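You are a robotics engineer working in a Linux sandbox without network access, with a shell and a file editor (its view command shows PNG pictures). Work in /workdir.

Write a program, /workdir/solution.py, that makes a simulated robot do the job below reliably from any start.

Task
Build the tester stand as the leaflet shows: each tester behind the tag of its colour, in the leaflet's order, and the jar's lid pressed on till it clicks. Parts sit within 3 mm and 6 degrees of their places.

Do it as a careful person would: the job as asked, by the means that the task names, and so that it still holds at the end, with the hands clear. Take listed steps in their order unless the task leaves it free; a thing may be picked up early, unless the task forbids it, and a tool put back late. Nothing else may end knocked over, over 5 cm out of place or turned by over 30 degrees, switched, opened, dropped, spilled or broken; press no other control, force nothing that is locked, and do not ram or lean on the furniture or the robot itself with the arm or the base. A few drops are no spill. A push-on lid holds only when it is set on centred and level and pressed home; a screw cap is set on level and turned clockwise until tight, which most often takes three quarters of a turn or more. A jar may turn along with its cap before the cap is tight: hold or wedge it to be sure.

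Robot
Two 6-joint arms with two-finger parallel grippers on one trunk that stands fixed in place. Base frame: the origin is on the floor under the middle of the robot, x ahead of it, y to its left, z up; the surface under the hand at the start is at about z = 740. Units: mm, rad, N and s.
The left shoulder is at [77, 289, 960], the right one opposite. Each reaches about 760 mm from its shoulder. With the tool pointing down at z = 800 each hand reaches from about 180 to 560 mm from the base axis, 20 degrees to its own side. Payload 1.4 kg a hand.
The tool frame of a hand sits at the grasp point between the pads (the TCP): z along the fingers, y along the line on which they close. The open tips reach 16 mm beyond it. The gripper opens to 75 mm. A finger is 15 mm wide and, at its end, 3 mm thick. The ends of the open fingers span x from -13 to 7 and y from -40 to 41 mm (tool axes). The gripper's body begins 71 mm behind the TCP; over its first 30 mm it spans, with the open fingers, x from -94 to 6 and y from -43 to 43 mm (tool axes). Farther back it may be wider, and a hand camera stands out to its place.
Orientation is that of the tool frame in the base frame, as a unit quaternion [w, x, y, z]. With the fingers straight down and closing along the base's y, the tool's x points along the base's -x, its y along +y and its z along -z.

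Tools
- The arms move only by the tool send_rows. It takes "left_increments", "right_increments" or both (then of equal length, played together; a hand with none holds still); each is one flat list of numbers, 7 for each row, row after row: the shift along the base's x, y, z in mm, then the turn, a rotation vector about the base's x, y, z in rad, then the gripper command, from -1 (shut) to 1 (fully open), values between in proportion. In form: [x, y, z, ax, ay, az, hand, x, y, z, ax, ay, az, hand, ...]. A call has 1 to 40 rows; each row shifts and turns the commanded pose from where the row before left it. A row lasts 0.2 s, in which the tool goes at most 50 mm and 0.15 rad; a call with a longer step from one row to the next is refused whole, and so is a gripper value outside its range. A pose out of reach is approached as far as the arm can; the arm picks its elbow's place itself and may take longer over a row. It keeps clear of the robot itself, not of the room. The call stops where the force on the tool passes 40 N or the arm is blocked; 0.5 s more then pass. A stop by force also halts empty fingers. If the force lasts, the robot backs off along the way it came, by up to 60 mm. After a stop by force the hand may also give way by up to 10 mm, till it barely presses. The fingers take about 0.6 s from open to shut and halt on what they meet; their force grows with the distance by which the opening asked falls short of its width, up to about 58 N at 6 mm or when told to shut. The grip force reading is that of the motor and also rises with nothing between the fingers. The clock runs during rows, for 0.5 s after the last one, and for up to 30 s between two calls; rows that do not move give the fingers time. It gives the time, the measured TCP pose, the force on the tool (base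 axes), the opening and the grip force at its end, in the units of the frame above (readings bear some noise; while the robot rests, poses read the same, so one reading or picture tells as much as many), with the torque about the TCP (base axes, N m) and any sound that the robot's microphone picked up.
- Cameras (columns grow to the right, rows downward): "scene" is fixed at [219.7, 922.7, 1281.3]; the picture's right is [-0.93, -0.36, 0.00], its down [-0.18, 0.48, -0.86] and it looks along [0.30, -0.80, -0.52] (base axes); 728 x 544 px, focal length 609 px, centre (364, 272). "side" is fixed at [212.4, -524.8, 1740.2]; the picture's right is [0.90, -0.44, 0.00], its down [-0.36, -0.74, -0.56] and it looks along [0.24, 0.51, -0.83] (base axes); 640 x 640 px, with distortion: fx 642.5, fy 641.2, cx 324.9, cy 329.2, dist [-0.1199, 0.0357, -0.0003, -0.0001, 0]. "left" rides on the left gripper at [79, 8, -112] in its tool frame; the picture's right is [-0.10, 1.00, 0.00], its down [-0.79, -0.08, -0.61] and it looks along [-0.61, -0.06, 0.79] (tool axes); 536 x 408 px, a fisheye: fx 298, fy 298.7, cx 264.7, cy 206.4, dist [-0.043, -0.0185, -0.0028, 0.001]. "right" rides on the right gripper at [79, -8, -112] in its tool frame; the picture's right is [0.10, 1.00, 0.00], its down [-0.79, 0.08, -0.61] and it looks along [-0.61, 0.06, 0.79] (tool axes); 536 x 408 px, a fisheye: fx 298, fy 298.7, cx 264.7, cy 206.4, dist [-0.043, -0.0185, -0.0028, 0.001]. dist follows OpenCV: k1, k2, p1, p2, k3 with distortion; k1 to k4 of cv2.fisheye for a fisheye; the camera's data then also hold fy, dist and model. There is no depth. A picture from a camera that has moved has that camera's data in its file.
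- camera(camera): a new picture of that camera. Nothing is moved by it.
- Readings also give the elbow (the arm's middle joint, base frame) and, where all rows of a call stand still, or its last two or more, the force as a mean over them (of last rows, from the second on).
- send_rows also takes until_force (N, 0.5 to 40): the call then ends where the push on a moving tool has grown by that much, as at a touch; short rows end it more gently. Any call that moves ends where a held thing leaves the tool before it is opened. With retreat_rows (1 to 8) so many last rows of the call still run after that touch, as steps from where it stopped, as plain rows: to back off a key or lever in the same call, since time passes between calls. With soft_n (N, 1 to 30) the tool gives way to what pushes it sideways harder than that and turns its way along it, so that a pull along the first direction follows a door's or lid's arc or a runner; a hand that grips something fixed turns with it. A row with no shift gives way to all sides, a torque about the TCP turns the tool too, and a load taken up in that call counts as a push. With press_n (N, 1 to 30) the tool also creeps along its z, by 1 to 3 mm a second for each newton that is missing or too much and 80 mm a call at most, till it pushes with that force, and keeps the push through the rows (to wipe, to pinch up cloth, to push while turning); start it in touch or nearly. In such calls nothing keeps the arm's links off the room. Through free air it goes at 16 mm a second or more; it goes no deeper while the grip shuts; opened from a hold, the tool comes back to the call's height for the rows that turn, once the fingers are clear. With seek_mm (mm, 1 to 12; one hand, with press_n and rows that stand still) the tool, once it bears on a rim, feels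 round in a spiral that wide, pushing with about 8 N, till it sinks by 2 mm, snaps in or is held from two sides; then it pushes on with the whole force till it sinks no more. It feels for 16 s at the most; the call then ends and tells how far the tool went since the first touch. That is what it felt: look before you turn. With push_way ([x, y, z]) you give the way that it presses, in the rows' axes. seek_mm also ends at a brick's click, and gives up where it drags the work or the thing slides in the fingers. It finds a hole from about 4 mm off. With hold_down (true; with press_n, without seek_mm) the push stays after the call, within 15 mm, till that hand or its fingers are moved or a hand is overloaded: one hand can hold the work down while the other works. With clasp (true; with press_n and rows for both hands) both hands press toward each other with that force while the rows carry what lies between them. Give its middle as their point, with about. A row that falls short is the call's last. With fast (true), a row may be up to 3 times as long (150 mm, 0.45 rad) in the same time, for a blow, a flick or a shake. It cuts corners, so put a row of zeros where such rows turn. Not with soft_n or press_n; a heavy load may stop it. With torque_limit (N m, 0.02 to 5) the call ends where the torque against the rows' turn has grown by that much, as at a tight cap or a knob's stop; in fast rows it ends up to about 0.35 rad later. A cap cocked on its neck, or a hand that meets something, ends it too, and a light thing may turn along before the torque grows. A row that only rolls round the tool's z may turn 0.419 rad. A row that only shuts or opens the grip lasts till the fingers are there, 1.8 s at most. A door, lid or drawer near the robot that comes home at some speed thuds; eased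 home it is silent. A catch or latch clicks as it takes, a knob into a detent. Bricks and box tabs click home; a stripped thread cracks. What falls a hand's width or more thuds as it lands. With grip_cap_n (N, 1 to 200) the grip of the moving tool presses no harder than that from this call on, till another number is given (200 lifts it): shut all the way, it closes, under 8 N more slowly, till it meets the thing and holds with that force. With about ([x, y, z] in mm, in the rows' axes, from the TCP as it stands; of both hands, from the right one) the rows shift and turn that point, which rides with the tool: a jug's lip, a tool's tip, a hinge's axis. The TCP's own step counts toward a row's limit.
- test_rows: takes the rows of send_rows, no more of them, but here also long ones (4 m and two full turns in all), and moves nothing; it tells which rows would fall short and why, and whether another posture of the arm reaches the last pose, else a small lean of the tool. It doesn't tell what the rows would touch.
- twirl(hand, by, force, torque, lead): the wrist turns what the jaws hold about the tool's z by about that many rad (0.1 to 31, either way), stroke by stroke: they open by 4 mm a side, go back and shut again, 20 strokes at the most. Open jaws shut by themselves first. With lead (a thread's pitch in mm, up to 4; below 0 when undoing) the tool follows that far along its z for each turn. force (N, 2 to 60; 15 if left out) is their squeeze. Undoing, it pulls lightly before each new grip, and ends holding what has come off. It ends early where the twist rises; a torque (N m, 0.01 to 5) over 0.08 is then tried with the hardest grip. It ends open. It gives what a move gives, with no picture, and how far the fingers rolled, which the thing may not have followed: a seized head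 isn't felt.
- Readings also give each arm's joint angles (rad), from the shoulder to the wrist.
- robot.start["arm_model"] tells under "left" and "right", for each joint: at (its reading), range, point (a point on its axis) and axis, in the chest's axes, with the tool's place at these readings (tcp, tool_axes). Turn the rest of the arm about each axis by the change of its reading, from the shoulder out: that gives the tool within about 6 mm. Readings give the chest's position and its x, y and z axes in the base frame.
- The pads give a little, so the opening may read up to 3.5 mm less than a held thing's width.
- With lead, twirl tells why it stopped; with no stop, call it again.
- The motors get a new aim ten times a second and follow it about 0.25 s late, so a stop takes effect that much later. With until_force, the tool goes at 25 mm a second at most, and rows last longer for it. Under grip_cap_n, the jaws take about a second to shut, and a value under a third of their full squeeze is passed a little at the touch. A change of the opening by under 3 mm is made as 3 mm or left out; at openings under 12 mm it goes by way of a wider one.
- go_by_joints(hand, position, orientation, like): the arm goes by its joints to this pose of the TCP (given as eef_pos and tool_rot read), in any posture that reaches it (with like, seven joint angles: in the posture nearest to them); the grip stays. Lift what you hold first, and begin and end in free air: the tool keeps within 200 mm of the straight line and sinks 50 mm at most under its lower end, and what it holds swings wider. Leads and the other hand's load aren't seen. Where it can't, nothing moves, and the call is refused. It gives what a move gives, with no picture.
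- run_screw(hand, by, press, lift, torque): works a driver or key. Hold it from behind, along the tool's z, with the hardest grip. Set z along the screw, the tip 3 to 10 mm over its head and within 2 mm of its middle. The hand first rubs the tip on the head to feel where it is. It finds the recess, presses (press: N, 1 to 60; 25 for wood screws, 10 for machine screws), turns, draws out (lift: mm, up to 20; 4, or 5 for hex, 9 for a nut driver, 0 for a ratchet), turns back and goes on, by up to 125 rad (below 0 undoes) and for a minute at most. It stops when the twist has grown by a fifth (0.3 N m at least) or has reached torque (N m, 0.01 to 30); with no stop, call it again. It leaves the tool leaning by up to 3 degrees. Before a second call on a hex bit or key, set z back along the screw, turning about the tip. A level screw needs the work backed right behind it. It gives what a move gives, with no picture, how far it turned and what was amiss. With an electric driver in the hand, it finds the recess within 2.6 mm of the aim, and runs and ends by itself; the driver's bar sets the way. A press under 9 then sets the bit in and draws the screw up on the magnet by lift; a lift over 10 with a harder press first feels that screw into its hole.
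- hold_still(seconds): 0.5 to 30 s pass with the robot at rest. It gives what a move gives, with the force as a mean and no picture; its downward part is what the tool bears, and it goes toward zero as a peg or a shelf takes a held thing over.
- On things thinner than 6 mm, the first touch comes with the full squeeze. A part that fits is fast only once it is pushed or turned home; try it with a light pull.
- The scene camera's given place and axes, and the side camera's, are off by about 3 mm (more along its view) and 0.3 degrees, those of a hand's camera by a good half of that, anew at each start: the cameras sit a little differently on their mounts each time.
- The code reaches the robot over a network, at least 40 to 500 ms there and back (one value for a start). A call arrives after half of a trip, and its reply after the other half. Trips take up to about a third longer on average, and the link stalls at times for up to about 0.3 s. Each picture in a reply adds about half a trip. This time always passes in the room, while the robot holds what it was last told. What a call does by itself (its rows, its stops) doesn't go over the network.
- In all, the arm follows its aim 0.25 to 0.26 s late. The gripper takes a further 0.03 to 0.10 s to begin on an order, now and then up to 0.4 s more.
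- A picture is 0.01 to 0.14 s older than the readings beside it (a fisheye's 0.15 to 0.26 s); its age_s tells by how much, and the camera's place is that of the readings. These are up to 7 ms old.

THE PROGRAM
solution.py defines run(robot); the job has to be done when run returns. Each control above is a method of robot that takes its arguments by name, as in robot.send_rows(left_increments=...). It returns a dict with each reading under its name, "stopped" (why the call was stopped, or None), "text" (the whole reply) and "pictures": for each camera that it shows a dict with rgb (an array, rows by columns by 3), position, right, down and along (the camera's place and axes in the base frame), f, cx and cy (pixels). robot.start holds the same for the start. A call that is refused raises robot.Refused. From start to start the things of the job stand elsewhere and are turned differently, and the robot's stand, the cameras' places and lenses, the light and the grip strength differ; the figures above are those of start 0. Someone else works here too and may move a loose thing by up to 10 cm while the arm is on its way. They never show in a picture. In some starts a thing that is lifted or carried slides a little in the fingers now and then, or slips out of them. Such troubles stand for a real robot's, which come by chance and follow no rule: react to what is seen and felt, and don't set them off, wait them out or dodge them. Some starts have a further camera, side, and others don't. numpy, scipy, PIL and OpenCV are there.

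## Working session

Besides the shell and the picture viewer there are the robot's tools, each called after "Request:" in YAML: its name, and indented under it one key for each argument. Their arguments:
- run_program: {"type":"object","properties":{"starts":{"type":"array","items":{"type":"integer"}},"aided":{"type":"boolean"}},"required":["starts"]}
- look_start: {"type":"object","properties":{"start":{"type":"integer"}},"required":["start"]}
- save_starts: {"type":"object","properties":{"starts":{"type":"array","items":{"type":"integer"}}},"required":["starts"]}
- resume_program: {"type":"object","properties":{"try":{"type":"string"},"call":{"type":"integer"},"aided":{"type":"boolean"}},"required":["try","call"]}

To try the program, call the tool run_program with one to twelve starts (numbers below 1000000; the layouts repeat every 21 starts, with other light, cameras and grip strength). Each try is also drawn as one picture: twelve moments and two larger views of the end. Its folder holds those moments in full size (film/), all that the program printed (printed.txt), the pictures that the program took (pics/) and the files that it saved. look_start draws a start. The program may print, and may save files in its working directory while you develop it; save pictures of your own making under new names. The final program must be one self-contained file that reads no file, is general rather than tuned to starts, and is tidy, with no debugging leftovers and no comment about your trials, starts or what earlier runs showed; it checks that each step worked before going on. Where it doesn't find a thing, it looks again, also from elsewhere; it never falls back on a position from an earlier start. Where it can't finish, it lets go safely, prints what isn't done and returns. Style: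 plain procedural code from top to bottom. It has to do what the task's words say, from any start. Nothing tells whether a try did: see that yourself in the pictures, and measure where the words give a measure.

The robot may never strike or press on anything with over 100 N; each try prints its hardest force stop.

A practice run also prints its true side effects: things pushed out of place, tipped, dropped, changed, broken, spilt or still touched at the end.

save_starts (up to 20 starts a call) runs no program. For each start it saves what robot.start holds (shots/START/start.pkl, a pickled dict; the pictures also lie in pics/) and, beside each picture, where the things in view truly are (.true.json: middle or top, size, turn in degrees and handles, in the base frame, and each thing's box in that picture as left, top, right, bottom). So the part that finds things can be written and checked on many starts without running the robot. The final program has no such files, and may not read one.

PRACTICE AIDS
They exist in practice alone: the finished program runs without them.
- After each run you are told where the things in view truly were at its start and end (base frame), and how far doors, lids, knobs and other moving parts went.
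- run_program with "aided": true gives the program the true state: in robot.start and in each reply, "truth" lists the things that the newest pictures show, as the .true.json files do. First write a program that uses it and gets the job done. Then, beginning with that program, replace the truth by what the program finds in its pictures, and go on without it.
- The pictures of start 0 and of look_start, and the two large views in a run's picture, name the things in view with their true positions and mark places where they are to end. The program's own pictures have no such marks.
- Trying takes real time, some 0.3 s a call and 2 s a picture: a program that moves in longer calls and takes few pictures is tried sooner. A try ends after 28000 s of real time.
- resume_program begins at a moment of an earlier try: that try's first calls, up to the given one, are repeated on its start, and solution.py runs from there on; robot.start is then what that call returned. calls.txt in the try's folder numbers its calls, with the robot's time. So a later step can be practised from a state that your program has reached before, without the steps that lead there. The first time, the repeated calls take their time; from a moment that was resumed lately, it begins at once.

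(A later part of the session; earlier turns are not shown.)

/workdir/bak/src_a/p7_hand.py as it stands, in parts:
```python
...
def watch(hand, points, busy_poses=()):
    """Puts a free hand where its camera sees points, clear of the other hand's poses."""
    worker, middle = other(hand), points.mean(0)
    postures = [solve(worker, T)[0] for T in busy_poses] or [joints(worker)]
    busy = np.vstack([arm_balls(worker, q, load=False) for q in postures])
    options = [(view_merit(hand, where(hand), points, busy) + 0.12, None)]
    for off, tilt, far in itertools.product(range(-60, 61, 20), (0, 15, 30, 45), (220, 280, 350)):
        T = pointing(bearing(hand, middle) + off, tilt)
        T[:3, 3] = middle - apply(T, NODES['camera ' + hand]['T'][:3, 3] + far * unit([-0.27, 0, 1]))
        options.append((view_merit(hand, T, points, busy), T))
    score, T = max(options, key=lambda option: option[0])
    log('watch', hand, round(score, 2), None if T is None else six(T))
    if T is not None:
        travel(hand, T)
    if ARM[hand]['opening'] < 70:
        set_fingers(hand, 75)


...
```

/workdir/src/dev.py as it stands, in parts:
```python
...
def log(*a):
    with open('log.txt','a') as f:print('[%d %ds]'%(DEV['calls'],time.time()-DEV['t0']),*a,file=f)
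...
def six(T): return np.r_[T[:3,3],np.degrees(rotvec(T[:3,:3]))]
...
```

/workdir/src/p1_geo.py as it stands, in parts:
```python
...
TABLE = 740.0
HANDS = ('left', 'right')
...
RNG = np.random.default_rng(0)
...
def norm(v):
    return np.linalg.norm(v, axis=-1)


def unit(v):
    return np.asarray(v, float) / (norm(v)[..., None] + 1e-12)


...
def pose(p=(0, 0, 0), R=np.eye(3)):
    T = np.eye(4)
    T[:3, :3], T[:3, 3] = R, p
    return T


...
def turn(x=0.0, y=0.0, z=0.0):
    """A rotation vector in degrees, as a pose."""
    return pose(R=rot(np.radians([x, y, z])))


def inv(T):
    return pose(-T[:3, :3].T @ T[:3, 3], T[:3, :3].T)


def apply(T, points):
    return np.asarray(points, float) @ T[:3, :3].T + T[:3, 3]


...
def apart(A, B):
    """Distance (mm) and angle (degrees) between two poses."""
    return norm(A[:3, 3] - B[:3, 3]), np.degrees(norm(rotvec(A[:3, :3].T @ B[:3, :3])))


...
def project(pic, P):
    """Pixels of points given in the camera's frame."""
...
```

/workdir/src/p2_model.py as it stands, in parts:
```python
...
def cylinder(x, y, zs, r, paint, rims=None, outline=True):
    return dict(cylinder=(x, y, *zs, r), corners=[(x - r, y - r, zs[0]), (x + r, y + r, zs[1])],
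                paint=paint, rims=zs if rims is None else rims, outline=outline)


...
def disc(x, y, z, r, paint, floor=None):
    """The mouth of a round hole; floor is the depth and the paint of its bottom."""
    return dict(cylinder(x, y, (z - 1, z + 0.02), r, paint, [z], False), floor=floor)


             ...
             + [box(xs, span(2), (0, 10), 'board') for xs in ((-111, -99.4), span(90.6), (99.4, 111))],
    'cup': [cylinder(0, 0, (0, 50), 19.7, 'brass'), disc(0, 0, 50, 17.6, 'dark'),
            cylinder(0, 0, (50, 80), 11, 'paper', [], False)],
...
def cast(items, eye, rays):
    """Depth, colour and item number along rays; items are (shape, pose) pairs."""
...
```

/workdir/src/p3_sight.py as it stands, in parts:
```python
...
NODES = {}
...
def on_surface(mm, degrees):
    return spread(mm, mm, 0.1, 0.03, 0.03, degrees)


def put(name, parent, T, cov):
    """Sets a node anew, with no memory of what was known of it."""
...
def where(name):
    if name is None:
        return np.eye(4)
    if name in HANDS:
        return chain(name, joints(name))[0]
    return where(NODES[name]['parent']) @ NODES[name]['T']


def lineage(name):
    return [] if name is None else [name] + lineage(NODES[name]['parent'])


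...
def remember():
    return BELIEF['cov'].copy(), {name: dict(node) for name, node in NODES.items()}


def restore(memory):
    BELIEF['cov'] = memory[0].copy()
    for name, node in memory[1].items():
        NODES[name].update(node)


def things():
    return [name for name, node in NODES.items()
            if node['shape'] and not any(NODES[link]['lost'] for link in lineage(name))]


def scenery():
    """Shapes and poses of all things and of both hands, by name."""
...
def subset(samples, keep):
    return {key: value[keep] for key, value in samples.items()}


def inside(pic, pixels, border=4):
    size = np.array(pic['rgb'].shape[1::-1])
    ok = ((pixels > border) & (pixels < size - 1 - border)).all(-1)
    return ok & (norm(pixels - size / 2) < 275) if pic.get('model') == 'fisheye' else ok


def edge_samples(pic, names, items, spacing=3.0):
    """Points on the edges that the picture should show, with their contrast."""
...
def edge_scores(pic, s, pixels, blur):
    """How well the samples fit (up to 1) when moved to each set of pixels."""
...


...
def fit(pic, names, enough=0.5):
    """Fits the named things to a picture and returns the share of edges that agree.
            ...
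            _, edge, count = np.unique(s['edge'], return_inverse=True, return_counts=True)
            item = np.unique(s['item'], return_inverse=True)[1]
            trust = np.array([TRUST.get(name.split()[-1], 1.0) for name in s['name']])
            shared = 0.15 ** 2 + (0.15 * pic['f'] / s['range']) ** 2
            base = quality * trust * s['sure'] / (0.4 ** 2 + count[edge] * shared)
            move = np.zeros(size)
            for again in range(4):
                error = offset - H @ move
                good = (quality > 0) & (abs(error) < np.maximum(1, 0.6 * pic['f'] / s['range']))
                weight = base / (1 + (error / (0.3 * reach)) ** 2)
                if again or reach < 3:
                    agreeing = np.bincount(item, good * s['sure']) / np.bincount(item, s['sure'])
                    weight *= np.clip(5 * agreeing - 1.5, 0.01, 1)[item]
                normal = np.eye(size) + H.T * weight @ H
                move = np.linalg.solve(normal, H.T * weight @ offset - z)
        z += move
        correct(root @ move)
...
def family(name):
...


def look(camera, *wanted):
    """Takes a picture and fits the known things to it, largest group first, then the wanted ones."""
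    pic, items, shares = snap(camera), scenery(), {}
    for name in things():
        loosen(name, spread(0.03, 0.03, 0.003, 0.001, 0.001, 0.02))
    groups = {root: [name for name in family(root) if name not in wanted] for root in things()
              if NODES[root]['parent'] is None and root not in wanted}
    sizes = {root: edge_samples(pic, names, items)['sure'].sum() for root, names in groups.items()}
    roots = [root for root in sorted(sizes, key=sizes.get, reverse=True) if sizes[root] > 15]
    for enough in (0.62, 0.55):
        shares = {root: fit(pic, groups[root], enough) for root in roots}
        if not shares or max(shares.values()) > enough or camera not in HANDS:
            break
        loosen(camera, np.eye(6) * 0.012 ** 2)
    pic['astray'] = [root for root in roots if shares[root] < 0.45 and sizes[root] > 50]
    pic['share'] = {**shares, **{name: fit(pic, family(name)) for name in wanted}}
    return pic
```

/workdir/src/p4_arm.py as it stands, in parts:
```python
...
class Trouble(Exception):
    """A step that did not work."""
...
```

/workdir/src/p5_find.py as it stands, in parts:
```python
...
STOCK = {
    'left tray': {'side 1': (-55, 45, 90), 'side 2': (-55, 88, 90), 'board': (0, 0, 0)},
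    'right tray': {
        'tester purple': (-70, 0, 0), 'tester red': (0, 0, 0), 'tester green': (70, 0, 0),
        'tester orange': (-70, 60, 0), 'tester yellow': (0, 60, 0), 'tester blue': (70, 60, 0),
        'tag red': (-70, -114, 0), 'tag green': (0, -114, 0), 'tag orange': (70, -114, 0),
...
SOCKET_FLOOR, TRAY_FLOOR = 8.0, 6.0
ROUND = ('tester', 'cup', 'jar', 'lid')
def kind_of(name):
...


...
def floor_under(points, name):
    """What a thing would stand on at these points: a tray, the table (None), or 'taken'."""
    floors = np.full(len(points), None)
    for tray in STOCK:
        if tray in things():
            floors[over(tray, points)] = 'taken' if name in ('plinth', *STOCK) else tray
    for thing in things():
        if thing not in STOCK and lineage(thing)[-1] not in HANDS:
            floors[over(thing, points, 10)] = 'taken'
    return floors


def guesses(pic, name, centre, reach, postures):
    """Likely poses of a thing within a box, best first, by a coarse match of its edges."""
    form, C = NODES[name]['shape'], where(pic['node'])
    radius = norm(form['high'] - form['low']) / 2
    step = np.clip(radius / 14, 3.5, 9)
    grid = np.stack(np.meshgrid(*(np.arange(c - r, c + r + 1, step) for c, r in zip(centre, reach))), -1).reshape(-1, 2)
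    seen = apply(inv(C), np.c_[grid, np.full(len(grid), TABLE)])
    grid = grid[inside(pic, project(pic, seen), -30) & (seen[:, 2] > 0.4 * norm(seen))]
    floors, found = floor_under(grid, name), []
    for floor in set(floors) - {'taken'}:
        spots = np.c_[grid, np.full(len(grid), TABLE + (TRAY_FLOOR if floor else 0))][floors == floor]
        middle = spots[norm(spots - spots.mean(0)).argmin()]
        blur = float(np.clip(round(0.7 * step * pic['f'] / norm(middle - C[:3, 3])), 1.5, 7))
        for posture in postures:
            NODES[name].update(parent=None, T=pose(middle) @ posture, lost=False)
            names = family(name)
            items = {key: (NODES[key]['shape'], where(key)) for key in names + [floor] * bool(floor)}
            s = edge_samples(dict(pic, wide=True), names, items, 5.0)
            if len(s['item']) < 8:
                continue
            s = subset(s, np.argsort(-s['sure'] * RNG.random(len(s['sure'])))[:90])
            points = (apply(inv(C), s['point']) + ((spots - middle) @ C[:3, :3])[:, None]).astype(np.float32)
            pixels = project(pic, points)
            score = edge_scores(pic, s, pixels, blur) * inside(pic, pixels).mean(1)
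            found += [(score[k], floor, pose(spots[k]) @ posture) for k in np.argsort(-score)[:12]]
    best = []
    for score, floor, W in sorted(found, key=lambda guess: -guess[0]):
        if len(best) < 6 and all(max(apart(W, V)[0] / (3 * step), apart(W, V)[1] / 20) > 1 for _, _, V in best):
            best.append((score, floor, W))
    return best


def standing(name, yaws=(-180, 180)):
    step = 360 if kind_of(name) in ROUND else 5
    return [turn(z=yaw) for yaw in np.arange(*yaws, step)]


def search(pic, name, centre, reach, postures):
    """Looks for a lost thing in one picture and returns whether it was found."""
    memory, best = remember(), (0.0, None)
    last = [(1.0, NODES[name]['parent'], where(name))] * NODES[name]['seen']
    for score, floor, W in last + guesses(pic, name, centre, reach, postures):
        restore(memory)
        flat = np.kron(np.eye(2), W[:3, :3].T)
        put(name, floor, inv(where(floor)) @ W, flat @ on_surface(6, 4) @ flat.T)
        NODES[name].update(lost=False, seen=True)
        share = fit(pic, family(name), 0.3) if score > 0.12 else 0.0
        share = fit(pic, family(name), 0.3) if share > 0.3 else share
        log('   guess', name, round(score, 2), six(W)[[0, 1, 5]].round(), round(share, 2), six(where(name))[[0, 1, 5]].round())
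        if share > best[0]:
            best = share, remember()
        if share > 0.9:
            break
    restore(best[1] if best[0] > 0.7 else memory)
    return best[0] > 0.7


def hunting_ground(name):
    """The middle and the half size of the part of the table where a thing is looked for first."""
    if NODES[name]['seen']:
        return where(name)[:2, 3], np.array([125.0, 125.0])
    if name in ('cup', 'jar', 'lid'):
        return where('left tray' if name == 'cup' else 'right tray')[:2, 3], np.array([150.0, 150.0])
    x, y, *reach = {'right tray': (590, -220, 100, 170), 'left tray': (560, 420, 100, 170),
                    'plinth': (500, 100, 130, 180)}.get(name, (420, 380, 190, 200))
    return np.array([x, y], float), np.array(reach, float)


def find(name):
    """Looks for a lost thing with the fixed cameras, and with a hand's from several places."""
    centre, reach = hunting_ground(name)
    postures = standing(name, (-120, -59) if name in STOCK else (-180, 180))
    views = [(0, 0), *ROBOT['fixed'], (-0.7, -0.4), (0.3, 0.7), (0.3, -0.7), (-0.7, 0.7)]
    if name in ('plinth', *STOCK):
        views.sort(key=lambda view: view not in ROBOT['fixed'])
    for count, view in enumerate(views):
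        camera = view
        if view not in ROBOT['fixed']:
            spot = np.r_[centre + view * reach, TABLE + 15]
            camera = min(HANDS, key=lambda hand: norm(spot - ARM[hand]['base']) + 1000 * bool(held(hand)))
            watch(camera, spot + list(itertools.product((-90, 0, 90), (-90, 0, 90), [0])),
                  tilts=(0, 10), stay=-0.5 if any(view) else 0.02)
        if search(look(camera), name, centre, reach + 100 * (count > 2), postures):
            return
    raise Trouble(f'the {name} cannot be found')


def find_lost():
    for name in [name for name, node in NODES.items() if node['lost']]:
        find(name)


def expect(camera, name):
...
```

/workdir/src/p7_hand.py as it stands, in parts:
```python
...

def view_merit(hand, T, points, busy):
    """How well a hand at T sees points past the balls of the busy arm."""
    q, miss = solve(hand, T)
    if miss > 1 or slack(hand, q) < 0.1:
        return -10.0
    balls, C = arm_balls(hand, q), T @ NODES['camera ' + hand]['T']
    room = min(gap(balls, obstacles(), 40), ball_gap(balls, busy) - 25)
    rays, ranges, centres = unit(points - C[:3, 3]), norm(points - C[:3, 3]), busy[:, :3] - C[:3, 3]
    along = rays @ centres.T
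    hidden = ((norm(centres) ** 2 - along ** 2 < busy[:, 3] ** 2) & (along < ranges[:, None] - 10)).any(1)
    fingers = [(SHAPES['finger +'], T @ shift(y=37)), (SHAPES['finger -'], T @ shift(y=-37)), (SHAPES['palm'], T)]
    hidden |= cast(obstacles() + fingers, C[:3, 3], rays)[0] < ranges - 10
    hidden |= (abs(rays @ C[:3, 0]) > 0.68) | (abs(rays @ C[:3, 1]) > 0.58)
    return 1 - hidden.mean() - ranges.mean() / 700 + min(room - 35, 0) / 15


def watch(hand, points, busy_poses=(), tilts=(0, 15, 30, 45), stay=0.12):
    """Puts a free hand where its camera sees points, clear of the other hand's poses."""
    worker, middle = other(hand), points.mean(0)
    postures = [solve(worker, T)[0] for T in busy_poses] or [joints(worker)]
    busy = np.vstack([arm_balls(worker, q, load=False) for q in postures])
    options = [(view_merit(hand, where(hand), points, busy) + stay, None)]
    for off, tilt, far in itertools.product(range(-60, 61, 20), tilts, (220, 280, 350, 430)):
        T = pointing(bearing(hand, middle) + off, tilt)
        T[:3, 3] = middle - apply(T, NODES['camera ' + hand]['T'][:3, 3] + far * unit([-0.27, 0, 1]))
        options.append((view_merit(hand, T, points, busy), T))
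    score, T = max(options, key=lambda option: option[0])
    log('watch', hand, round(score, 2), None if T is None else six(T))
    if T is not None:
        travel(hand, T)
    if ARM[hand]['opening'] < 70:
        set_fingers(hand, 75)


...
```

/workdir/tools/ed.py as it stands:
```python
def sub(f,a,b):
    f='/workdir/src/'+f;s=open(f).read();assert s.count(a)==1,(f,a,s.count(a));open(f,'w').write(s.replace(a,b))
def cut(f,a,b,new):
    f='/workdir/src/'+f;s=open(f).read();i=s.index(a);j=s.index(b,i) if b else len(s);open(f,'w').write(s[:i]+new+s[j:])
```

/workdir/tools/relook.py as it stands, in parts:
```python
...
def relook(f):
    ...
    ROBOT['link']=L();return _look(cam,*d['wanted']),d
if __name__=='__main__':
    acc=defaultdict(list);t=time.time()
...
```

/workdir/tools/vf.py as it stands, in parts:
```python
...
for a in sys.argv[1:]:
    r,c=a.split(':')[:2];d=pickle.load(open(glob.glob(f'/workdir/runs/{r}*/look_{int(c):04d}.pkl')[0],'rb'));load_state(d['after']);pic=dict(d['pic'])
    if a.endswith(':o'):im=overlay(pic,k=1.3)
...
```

View /workdir/viz/v.png

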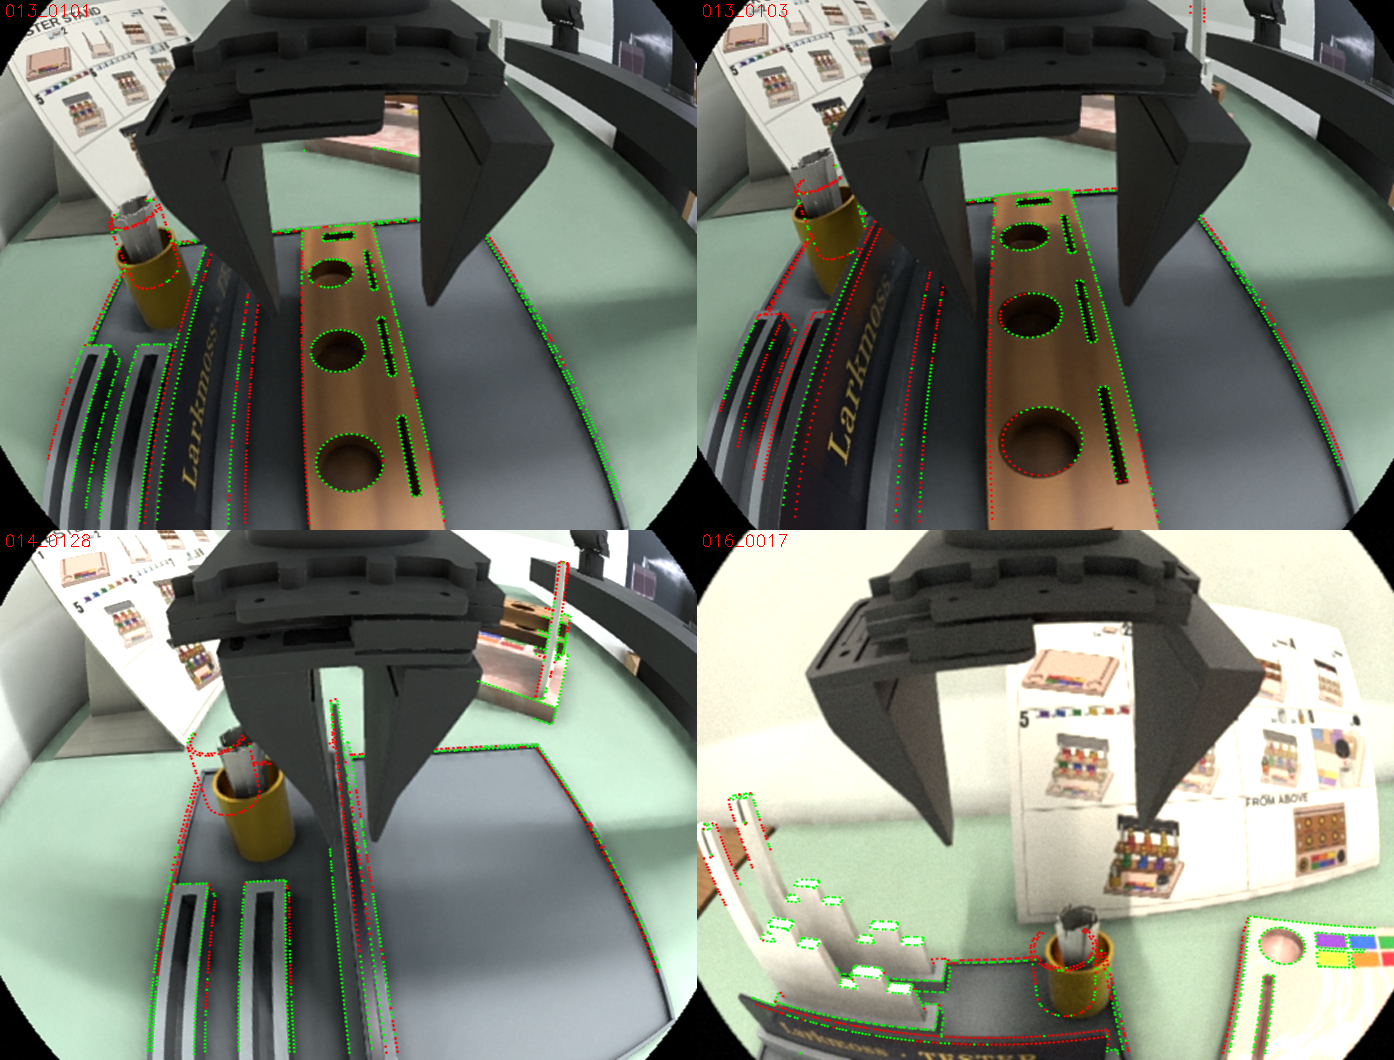

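```bash
cd /workdir && cat > /tmp/e4.py <<'E'
exec(open('/workdir/tools/ed.py').read())
sub('p3_sight.py',"np.maximum(1, 0.6 * pic['f'] / s['range']))","np.maximum(1.2, np.where(s['name'] == 'cup', 2, 1) * pic['f'] / s['range']))")
sub('p3_sight.py',"for enough in (0.62, 0.55):","for enough in (0.6, 0.5):")
sub('p3_sight.py',"shares[root] < 0.45 and","UNSEEN < shares[root] < 0.4 and")
cut('p5_find.py','def guesses(','def standing(','''def guesses(pic, name, centre, reach, postures):
    """Likely poses of a thing within a box, best first, by a coarse match of its edges."""
    form, C = NODES[name]['shape'], where(pic['node'])
    step = np.clip(norm(form['high'] - form['low']) / 28, 3.5, 9)
    grid = np.stack(np.meshgrid(*(np.arange(c - r, c + r + 1, step) for c, r in zip(centre, reach))), -1).reshape(-1, 2)
    floors, rays = floor_under(grid, name), np.c_[grid, np.full(len(grid), TABLE + form['high'][2] / 2 + 6)] - C[:3, 3]
    shown = inside(pic, project(pic, rays @ C[:3, :3]), -30) & (unit(rays) @ C[:3, 2] > 0.4) & (floors != 'taken')
    if kind_of(name) in ROUND:
        shown &= cast(scenery().values(), C[:3, 3], unit(rays))[0] > norm(rays) - 20
    tiles = (grid - grid[0]) // (90 if len(postures) == 1 else 1e4) @ [1, 100] + 0.5 * floors.astype(bool)
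    memory, found = remember(), []
    for tile in np.unique(tiles[shown]):
        mine = shown & (tiles == tile)
        floor = floors[mine][0]
        spots = np.c_[grid[mine], np.full(mine.sum(), height_of(floor))]
        middle = spots[norm(spots - spots.mean(0)).argmin()]
        blur = float(np.clip(round(0.7 * step * pic['f'] / norm(middle - C[:3, 3])), 1.5, 7))
        for posture in postures:
            NODES[name].update(parent=None, T=pose(middle) @ posture, lost=False)
            s = edge_samples(dict(pic, wide=True), family(name), alone(family(name) + [floor] * bool(floor)), 4.0)
            if len(s['item']) < 8:
                continue
            s = subset(s, np.argsort(-s['sure'] * RNG.random(len(s['sure'])))[:90])
            points = (apply(inv(C), s['point']) + ((spots - middle) @ C[:3, :3])[:, None]).astype(np.float32)
            pixels = project(pic, points)
            score = edge_scores(pic, s, pixels, blur) * inside(pic, pixels).mean(1)
            found += [(score[k], pose(spots[k]) @ posture) for k in np.argsort(-score)[:12] if score[k] > 0.25]
    restore(memory)
    best = []
    for _, W in sorted(found, key=lambda guess: -guess[0]):
        if len(best) < 6 and all(max(apart(W, V)[0] / (3 * step), apart(W, V)[1] / 20) > 1 for V in best):
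            best.append(W)
    return best


''')
sub('p5_find.py','def guesses(','''def height_of(floor):
    return TABLE + TRAY_FLOOR * (floor in STOCK)


def alone(names):
    return {name: (NODES[name]['shape'], where(name)) for name in names}


def guesses(''')
cut('p5_find.py','def search(pic','def hunting_ground','''def try_guess(pic, name, W):
    """Fits a lost thing from a guess. Returns how well it is seen there, and the filter's state."""
    memory, share = remember(), 0.0
    rise = W[2, 3] - height_of(floor_under(W[None, :2, 3], name)[0])
    for _ in range(2):
        restore(memory)
        floor, flat = floor_under(W[None, :2, 3], name)[0], np.kron(np.eye(2), W[:3, :3].T)
        if floor == 'taken':
            return 0.0, memory
        W = pose((*W[:2, 3], height_of(floor) + rise), W[:3, :3])
        put(name, floor, inv(where(floor)) @ W, flat @ on_surface(6, 4) @ flat.T)
        NODES[name].update(lost=False, seen=True)
        share, W = fit(pic, family(name), 0.3), where(name)
        if share < 0.3:
            break
    shown = len(edge_samples(pic, family(name), scenery())['item'])
    whole = len(edge_samples(dict(pic, wide=True), family(name), alone(family(name)))['item'])
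    state = remember()
    restore(memory)
    log('   guess', name, six(W)[[0, 1, 5]].round(), round(share, 2), shown, whole)
    return share * min(1, shown / max(0.65 * whole, 25)), state


def search(pic, name, centre, reach, postures):
    """Looks for a lost thing in one picture and returns whether it was found."""
    best = 0.0, None
    for W in [where(name)] * NODES[name]['seen'] + guesses(pic, name, centre, reach, postures):
        if best[0] < 0.88:
            best = max(best, try_guess(pic, name, W), key=lambda outcome: outcome[0])
    if best[0] > 0.55 and kind_of(name) in ('plinth', 'step'):
        node = best[1][1][name]
        reverse = try_guess(pic, name, where(node['parent']) @ node['T'] @ turn(z=180))
        best = max(best, reverse, key=lambda outcome: outcome[0])
    if best[0] > 0.78:
        restore(best[1])
    return best[0] > 0.78


''')
sub('p5_find.py',"tilts=(0, 10), stay=-0.5 if any(view) else 0.02)","stay=-1 if any(view) else 0.03, slant=1.2)")
sub('p5_find.py',"""            return
    raise Trouble(f'the {name} cannot be found')


def find_lost():
    for name in [name for name, node in NODES.items() if node['lost']]:
        find(name)
""","""            return


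def find_lost(*needed):
    """Finds these things and what they stand on, where they are lost."""
    for name in [link for name in needed for link in lineage(name)[::-1]]:
        if NODES[name]['lost']:
            find(name)
        if NODES[name]['lost']:
            raise Trouble(f'the {name} cannot be found')
""")
sub('p7_hand.py','tilts=(0, 15, 30, 45), stay=0.12):','stay=0.12, slant=0.0):')
sub('p7_hand.py',"tilts, (220","(0, 15, 30, 45), (220")
sub('p7_hand.py',"where(hand), points, busy)","where(hand), points, busy, slant)")
sub('p7_hand.py',"(hand, T, points, busy), T)","(hand, T, points, busy, slant), T)")
sub('p7_hand.py','''def view_merit(hand, T, points, busy):
    """How well a hand at T sees points past the balls of the busy arm."""''','''def view_merit(hand, T, points, busy, slant):
    """How well a hand at T sees points past the balls of the busy arm; slant is the cost of a flat view."""''')
sub('p7_hand.py',"ranges.mean() / 700 + min","ranges.mean() / 700 - slant * (1 + rays[:, 2].mean()) + min")
E
python /tmp/e4.py; cat > tools/t14.py <<'E'
# search offline in the saved hand pictures of run 015
exec(open('/workdir/tools/relook.py').read().split("if __name__")[0])
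for a in sys.argv[1:]:
    r,c,name=a.split(':');name=name.replace('_',' ')
    pic,d=relook(glob.glob(f'/workdir/runs/{r}*/look_{int(c):04d}.pkl')[0]);NODES[name].update(lost=True,seen=False);t=time.time()
    print(a,search(pic,name,*hunting_ground(name),standing(name)),NODES[name]['parent'],six(NODES[name]['T'])[[0,1,5]],'%.1fs'%(time.time()-t))
E
python tools/t14.py 015_start4:6:jar 015_start0:5:jar 016:2:jar 016:2:lid 015_start4:10:cup 016:17:cup 015_start4:14:cup 015_start4:13:step_2 015_start2:12:step_1
```

```text
   guess jar 0.59 [ 636. -135.  180.] -1.0 [ 636. -135.  180.]
   guess jar 0.53 [ 685. -174.  180.] -1.0 [ 685. -174.  180.]
   guess jar 0.52 [ 675. -254.  180.] -1.0 [ 675. -254.  180.]
   guess jar 0.52 [ 507. -128.  180.] 0.44 [ 511. -135.  180.]
   guess jar 0.52 [ 521. -223.  180.] 0.33 [ 518. -222. -180.]
015_start4:6:jar False None [0. 0. 0.] 0.2s
   guess jar 0.55 [ 506. -244.  180.] 0.38 [ 504. -244.  180.]
   guess jar 0.52 [ 632. -171.  180.] -1.0 [ 632. -171.  180.]
   guess jar 0.51 [ 534. -157.  180.] 0.7 [ 536. -157.  180.]
   guess jar 0.5 [ 478. -335.  180.] 0.27 [ 478. -335.  180.]
   guess jar 0.5 [ 502. -153.  180.] 0.59 [ 515. -154.  180.]
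   guess jar 0.49 [ 670. -342.  180.] -1.0 [ 670. -342.  180.]
015_start0:5:jar True right tray [-101.64  -58.13  -85.45] 0.3s
   guess jar 0.75 [ 535. -197.  180.] 0.93 [ 535. -198.  180.]
016:2:jar True right tray [-40.19 -64.03 -91.96] 0.1s
   guess lid 0.52 [ 626. -127.  180.] -1.0 [ 626. -127.  180.]
   guess lid 0.51 [ 636. -239.  180.] 0.58 [ 623. -240.  180.]
   guess lid 0.47 [ 636. -306.  180.] -1.0 [ 636. -306.  180.]
   guess lid 0.43 [ 696. -313.  180.] 0.1 [ 696. -313.  180.]
   guess lid 0.43 [ 458. -169.  180.] 0.09 [ 458. -169.  180.]
   guess lid 0.34 [ 710. -316.  180.] 0.08 [ 710. -316.  180.]
016:2:lid False right tray [ 39.22 -63.99   0.  ] 0.2s
   guess cup 0.32 [641. 324. 180.] 0.6 [642. 325. 180.]
   guess cup 0.31 [658. 338. 180.] 0.52 [ 652.  327. -180.]
   guess cup 0.23 [700. 474. 180.] -1.0 [700. 474. 180.]
   guess cup 0.19 [683. 331. 180.] 0.68 [ 654.  327. -180.]
   guess cup 0.18 [693. 334. 180.] 0.21 [693. 334. 180.]
015_start4:10:cup False None [0. 0. 0.] 0.4s
   guess cup 0.6 [641. 318. 180.] 0.46 [639. 316. 180.]
   guess cup 0.35 [631. 315. 180.] 0.47 [ 639.  316. -180.]
   guess cup 0.31 [683. 511. 180.] -1.0 [683. 511. 180.]
   guess cup 0.24 [694. 350. 180.] 0.3 [693. 350. 180.]
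016:17:cup False left tray [97.24 71.57  0.  ] 0.3s
   guess cup 0.55 [693. 278. 180.] 0.53 [ 687.  280. -180.]
   guess cup 0.44 [665. 299. 180.] 0.73 [663. 304. 180.]
   guess cup 0.42 [682. 285. 180.] 0.63 [ 681.  286. -180.]
   guess cup 0.42 [651. 317. 180.] 0.7 [646. 323. 180.]
   guess cup 0.4 [619. 348. 180.] 0.59 [ 620.  346. -180.]
015_start4:14:cup True None [662.5  304.49 180.  ] 0.3s
   guess step 2 0.51 [293. 275.  90.] 0.42 [286. 271.  85.]
   guess step 2 0.5 [ 507.  307. -100.] 0.19 [ 507.  307. -100.]
   guess step 2 0.5 [499. 259.  80.] 0.16 [499. 259.  80.]
   guess step 2 0.46 [507. 307.  80.] 0.23 [507. 307.  80.]
   guess step 2 0.46 [484. 235.  80.] 0.13 [484. 235.  80.]
   guess step 2 0.44 [ 285.  275. -100.] 0.08 [ 285.  275. -100.]
015_start4:13:step_2 False None [0. 0. 0.] 2.5s
   guess step 1 0.47 [515. 291.   0.] 0.13 [515. 291.   0.]
   guess step 1 0.44 [428. 370. -85.] 0.06 [428. 370. -85.]
   guess step 1 0.44 [484. 291.  -5.] 0.11 [484. 291.  -5.]
   guess step 1 0.42 [515. 370. -80.] 0.39 [515. 379. -82.]
   guess step 1 0.41 [579. 283.   0.] 0.13 [579. 283.   0.]
   guess step 1 0.41 [ 515.  457. -125.] 0.18 [ 515.  457. -125.]
015_start2:12:step_1 False None [0. 0. 0.] 2.6s  File "/tmp/e4.py", line 97
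    ""","""            return
        ^^^^^^^^^^^^^^^^^^^^^
SyntaxError: invalid syntax. Perhaps you forgot a comma?
```

```bash
cd /workdir && python - <<'E'
s=open('/tmp/e4.py').read()
s=s.replace('''    """Finds these things and what they stand on, where they are lost."""''','''    \\"\\"\\"Finds these things and what they stand on, where they are lost.\\"\\"\\"''')
open('/tmp/e4.py','w').write(s)
E
python /tmp/e4.py && python tools/t14.py 015_start4:6:jar 015_start0:5:jar 016:2:jar 016:2:lid 015_start4:10:cup 016:17:cup 015_start4:14:cup 015_start4:13:step_2 015_start2:12:step_1 | cut -c1-70
```

```text
   guess jar [ 505. -140. -180.] 0.51 17 2
   guess jar [ 643. -205.  180.] -1.0 10 4
   guess jar [ 475. -121.  180.] -1.0 14 0
   guess jar [ 564. -168. -180.] 0.35 28 3
   guess jar [ 505. -139. -180.] 0.49 17 2
   guess jar [ 475. -195.  180.] 0.15 28 5
015_start4:6:jar False None [0. 0. 0.] 0.4s
   guess jar [ 625. -377.  180.] 0.2 46 9
   guess jar [ 621. -244.  180.] -1.0 10 5
   guess jar [ 568. -200. -180.] 0.69 26 3
   guess jar [ 597. -136.  180.] -1.0 2 0
   guess jar [ 527. -213. -180.] 0.91 36 5
015_start0:5:jar True right tray [-44.76 -62.82 -85.45] 0.3s
   guess jar [ 535. -198.  180.] 0.95 84 19
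016:2:jar True right tray [-40.1  -63.99 -91.91] 0.2s
   guess lid [ 622. -136.  180.] 0.52 18 66
   guess lid [ 633. -204.  180.] 0.18 30 70
   guess lid [ 633. -117.  180.] -1.0 25 61
   guess lid [ 538. -277. -180.] 0.85 49 86
   guess lid [ 664. -255.  180.] 0.47 32 66
   guess lid [ 622. -240.  180.] 0.63 24 75
016:2:lid False right tray [ 39.23 -64.02   0.  ] 0.4s
   guess cup [642. 325. 180.] 0.77 111 120
   guess cup [642. 325. 180.] 0.77 111 120
   guess cup [ 643.  325. -180.] 0.77 111 120
   guess cup [ 498.  450. -180.] 0.42 131 131
   guess cup [697. 331. 180.] 0.27 82 98
015_start4:10:cup False None [0. 0. 0.] 0.7s
   guess cup [640. 318. 180.] 0.64 104 104
016:17:cup False left tray [106.84  66.71   0.  ] 0.2s
   guess cup [ 677.  290. -180.] 0.71 47 52
   guess cup [ 670.  298. -180.] 0.72 45 52
   guess cup [ 684.  282. -180.] 0.65 47 52
   guess cup [662. 305. 180.] 0.72 49 62
   guess cup [645. 323. 180.] 0.91 45 64
015_start4:14:cup True left tray [106.94  68.63 -91.69] 0.5s
   guess step 2 [ 499.  307. -100.] 0.21 226 337
   guess step 2 [499. 267.  70.] 0.18 97 270
   guess step 2 [499. 307.  90.] 0.15 232 318
   guess step 2 [285. 270.  85.] 0.43 280 280
   guess step 2 [531. 307. -70.] 0.17 164 269
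   guess step 2 [476. 235.  60.] 0.19 175 251
015_start4:13:step_2 False None [0. 0. 0.] 2.9s
   guess step 1 [428. 378.  90.] 0.17 449 486
   guess step 1 [476. 457.  40.] 0.13 450 472
   guess step 1 [579. 283. -10.] 0.15 146 211
   guess step 1 [523. 434.  30.] 0.2 292 391
   guess step 1 [499. 291.  -5.] 0.14 234 297
   guess step 1 [523. 489.  60.] 0.17 293 376
015_start2:12:step_1 False None [0. 0. 0.] 2.8s
```

```bash
cd /workdir && cat > /tmp/e5.py <<'E'
exec(open('/workdir/tools/ed.py').read())
sub('p5_find.py',"alone(family(name)))['item'])","alone(name, floor))['item'])")
sub('p5_find.py',"alone(family(name) + [floor] * bool(floor))","alone(name, floor)")
sub('p5_find.py','''def alone(names):
    return {name: (NODES[name]['shape'], where(name)) for name in names}''','''def alone(name, floor):
    """The scenery with nothing but a thing on its floor."""
    return {key: (NODES[key]['shape'], where(key)) for key in family(name) + [floor] * bool(floor)}''')
sub('p5_find.py',"if thing not in STOCK and lineage(thing)[-1] not in HANDS:","if thing not in STOCK and name not in lineage(thing) and lineage(thing)[-1] not in HANDS:")
sub('p5_find.py',"        if tray in things():\n","        if tray in things() and tray != name:\n")
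sub('p5_find.py',"(90 if len(postures) == 1 else 1e4)","(0.4 * np.median(norm(rays)))")
sub('p5_find.py',"if name in ('plinth', *STOCK):\n        views","if kind_of(name) not in ROUND:\n        views")
sub('p2_model.py',"[cylinder(0, 0, (0, 50), 19.7, 'brass'), disc(0, 0, 50, 17.6, 'dark'),","[cylinder(0, 0, (0, 49), 18.7, 'brass', [0]), cylinder(0, 0, (49, 50), 19.6, 'brass', [50], False),\n            disc(0, 0, 50, 17.4, 'dark'),")
cut('p5_find.py',"    if best[0] > 0.55 and kind_of","    if best[0] > 0.78:\n        restore","")
sub('p5_find.py',"""        restore(best[1])
    return best[0] > 0.78
""","""        restore(best[1])
        turn_if_reversed(pic, name)
    return best[0] > 0.78
""")
sub('p5_find.py',"def search(pic",'''def turn_if_reversed(pic, name):
    """A step or the plinth looks nearly the same when turned round; this keeps the better way."""
    if kind_of(name) not in ('plinth', 'step'):
        return False
    ahead, reverse = (try_guess(pic, name, where(name) @ turn(z=yaw)) for yaw in (0, 180))
    if reverse[0] > max(ahead[0], 0.6):
        restore(reverse[1])
    return reverse[0] > max(ahead[0], 0.6)


def search(pic''')
E
python /tmp/e5.py && python tools/t14.py 015_start4:10:cup 016:17:cup 016:22:cup 015_start4:13:step_2 015_start2:12:step_1 015_start4:12:step_1 | cut -c1-70 | grep -vE " 0\.[0-4][0-9]* [0-9]+ [0-9]+$"; python tools/vf.py 015_start2:12 015_start2:14:o
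```

```text
   guess cup [ 641.  325. -180.] 0.92 105 114
015_start4:10:cup True left tray [105.38  67.83 -91.71] 0.2s
   guess cup [ 642.  320. -180.] 0.88 99 99
016:17:cup True left tray [104.92  68.68 -91.57] 0.3s
   guess cup [ 641.  318. -180.] 0.82 116 137
   guess cup [641. 318. 180.] 0.8 116 137
016:22:cup True left tray [106.36  67.82 -91.56] 0.3s
015_start4:13:step_2 False None [0. 0. 0.] 8.2s
   guess step 1 [500. 495. -83.] 0.87 297 352
   guess step 1 [501. 495.  96.] 0.68 291 349
   guess step 1 [501. 495.  96.] 0.68 294 350
   guess step 1 [500. 495. -83.] 0.87 297 352
   guess step 1 [501. 495.  96.] 0.67 293 349
015_start2:12:step_1 True left tray [ -0.22 -62.11  -0.23] 9.4s
   guess step 1 [511. 427. -88.] 0.98 404 404
   guess step 1 [511. 427. -88.] 0.98 404 404
   guess step 1 [511. 427.  92.] 0.78 400 400
015_start4:12:step_1 True left tray [ -0.26 -61.86   0.02] 8.9s
```

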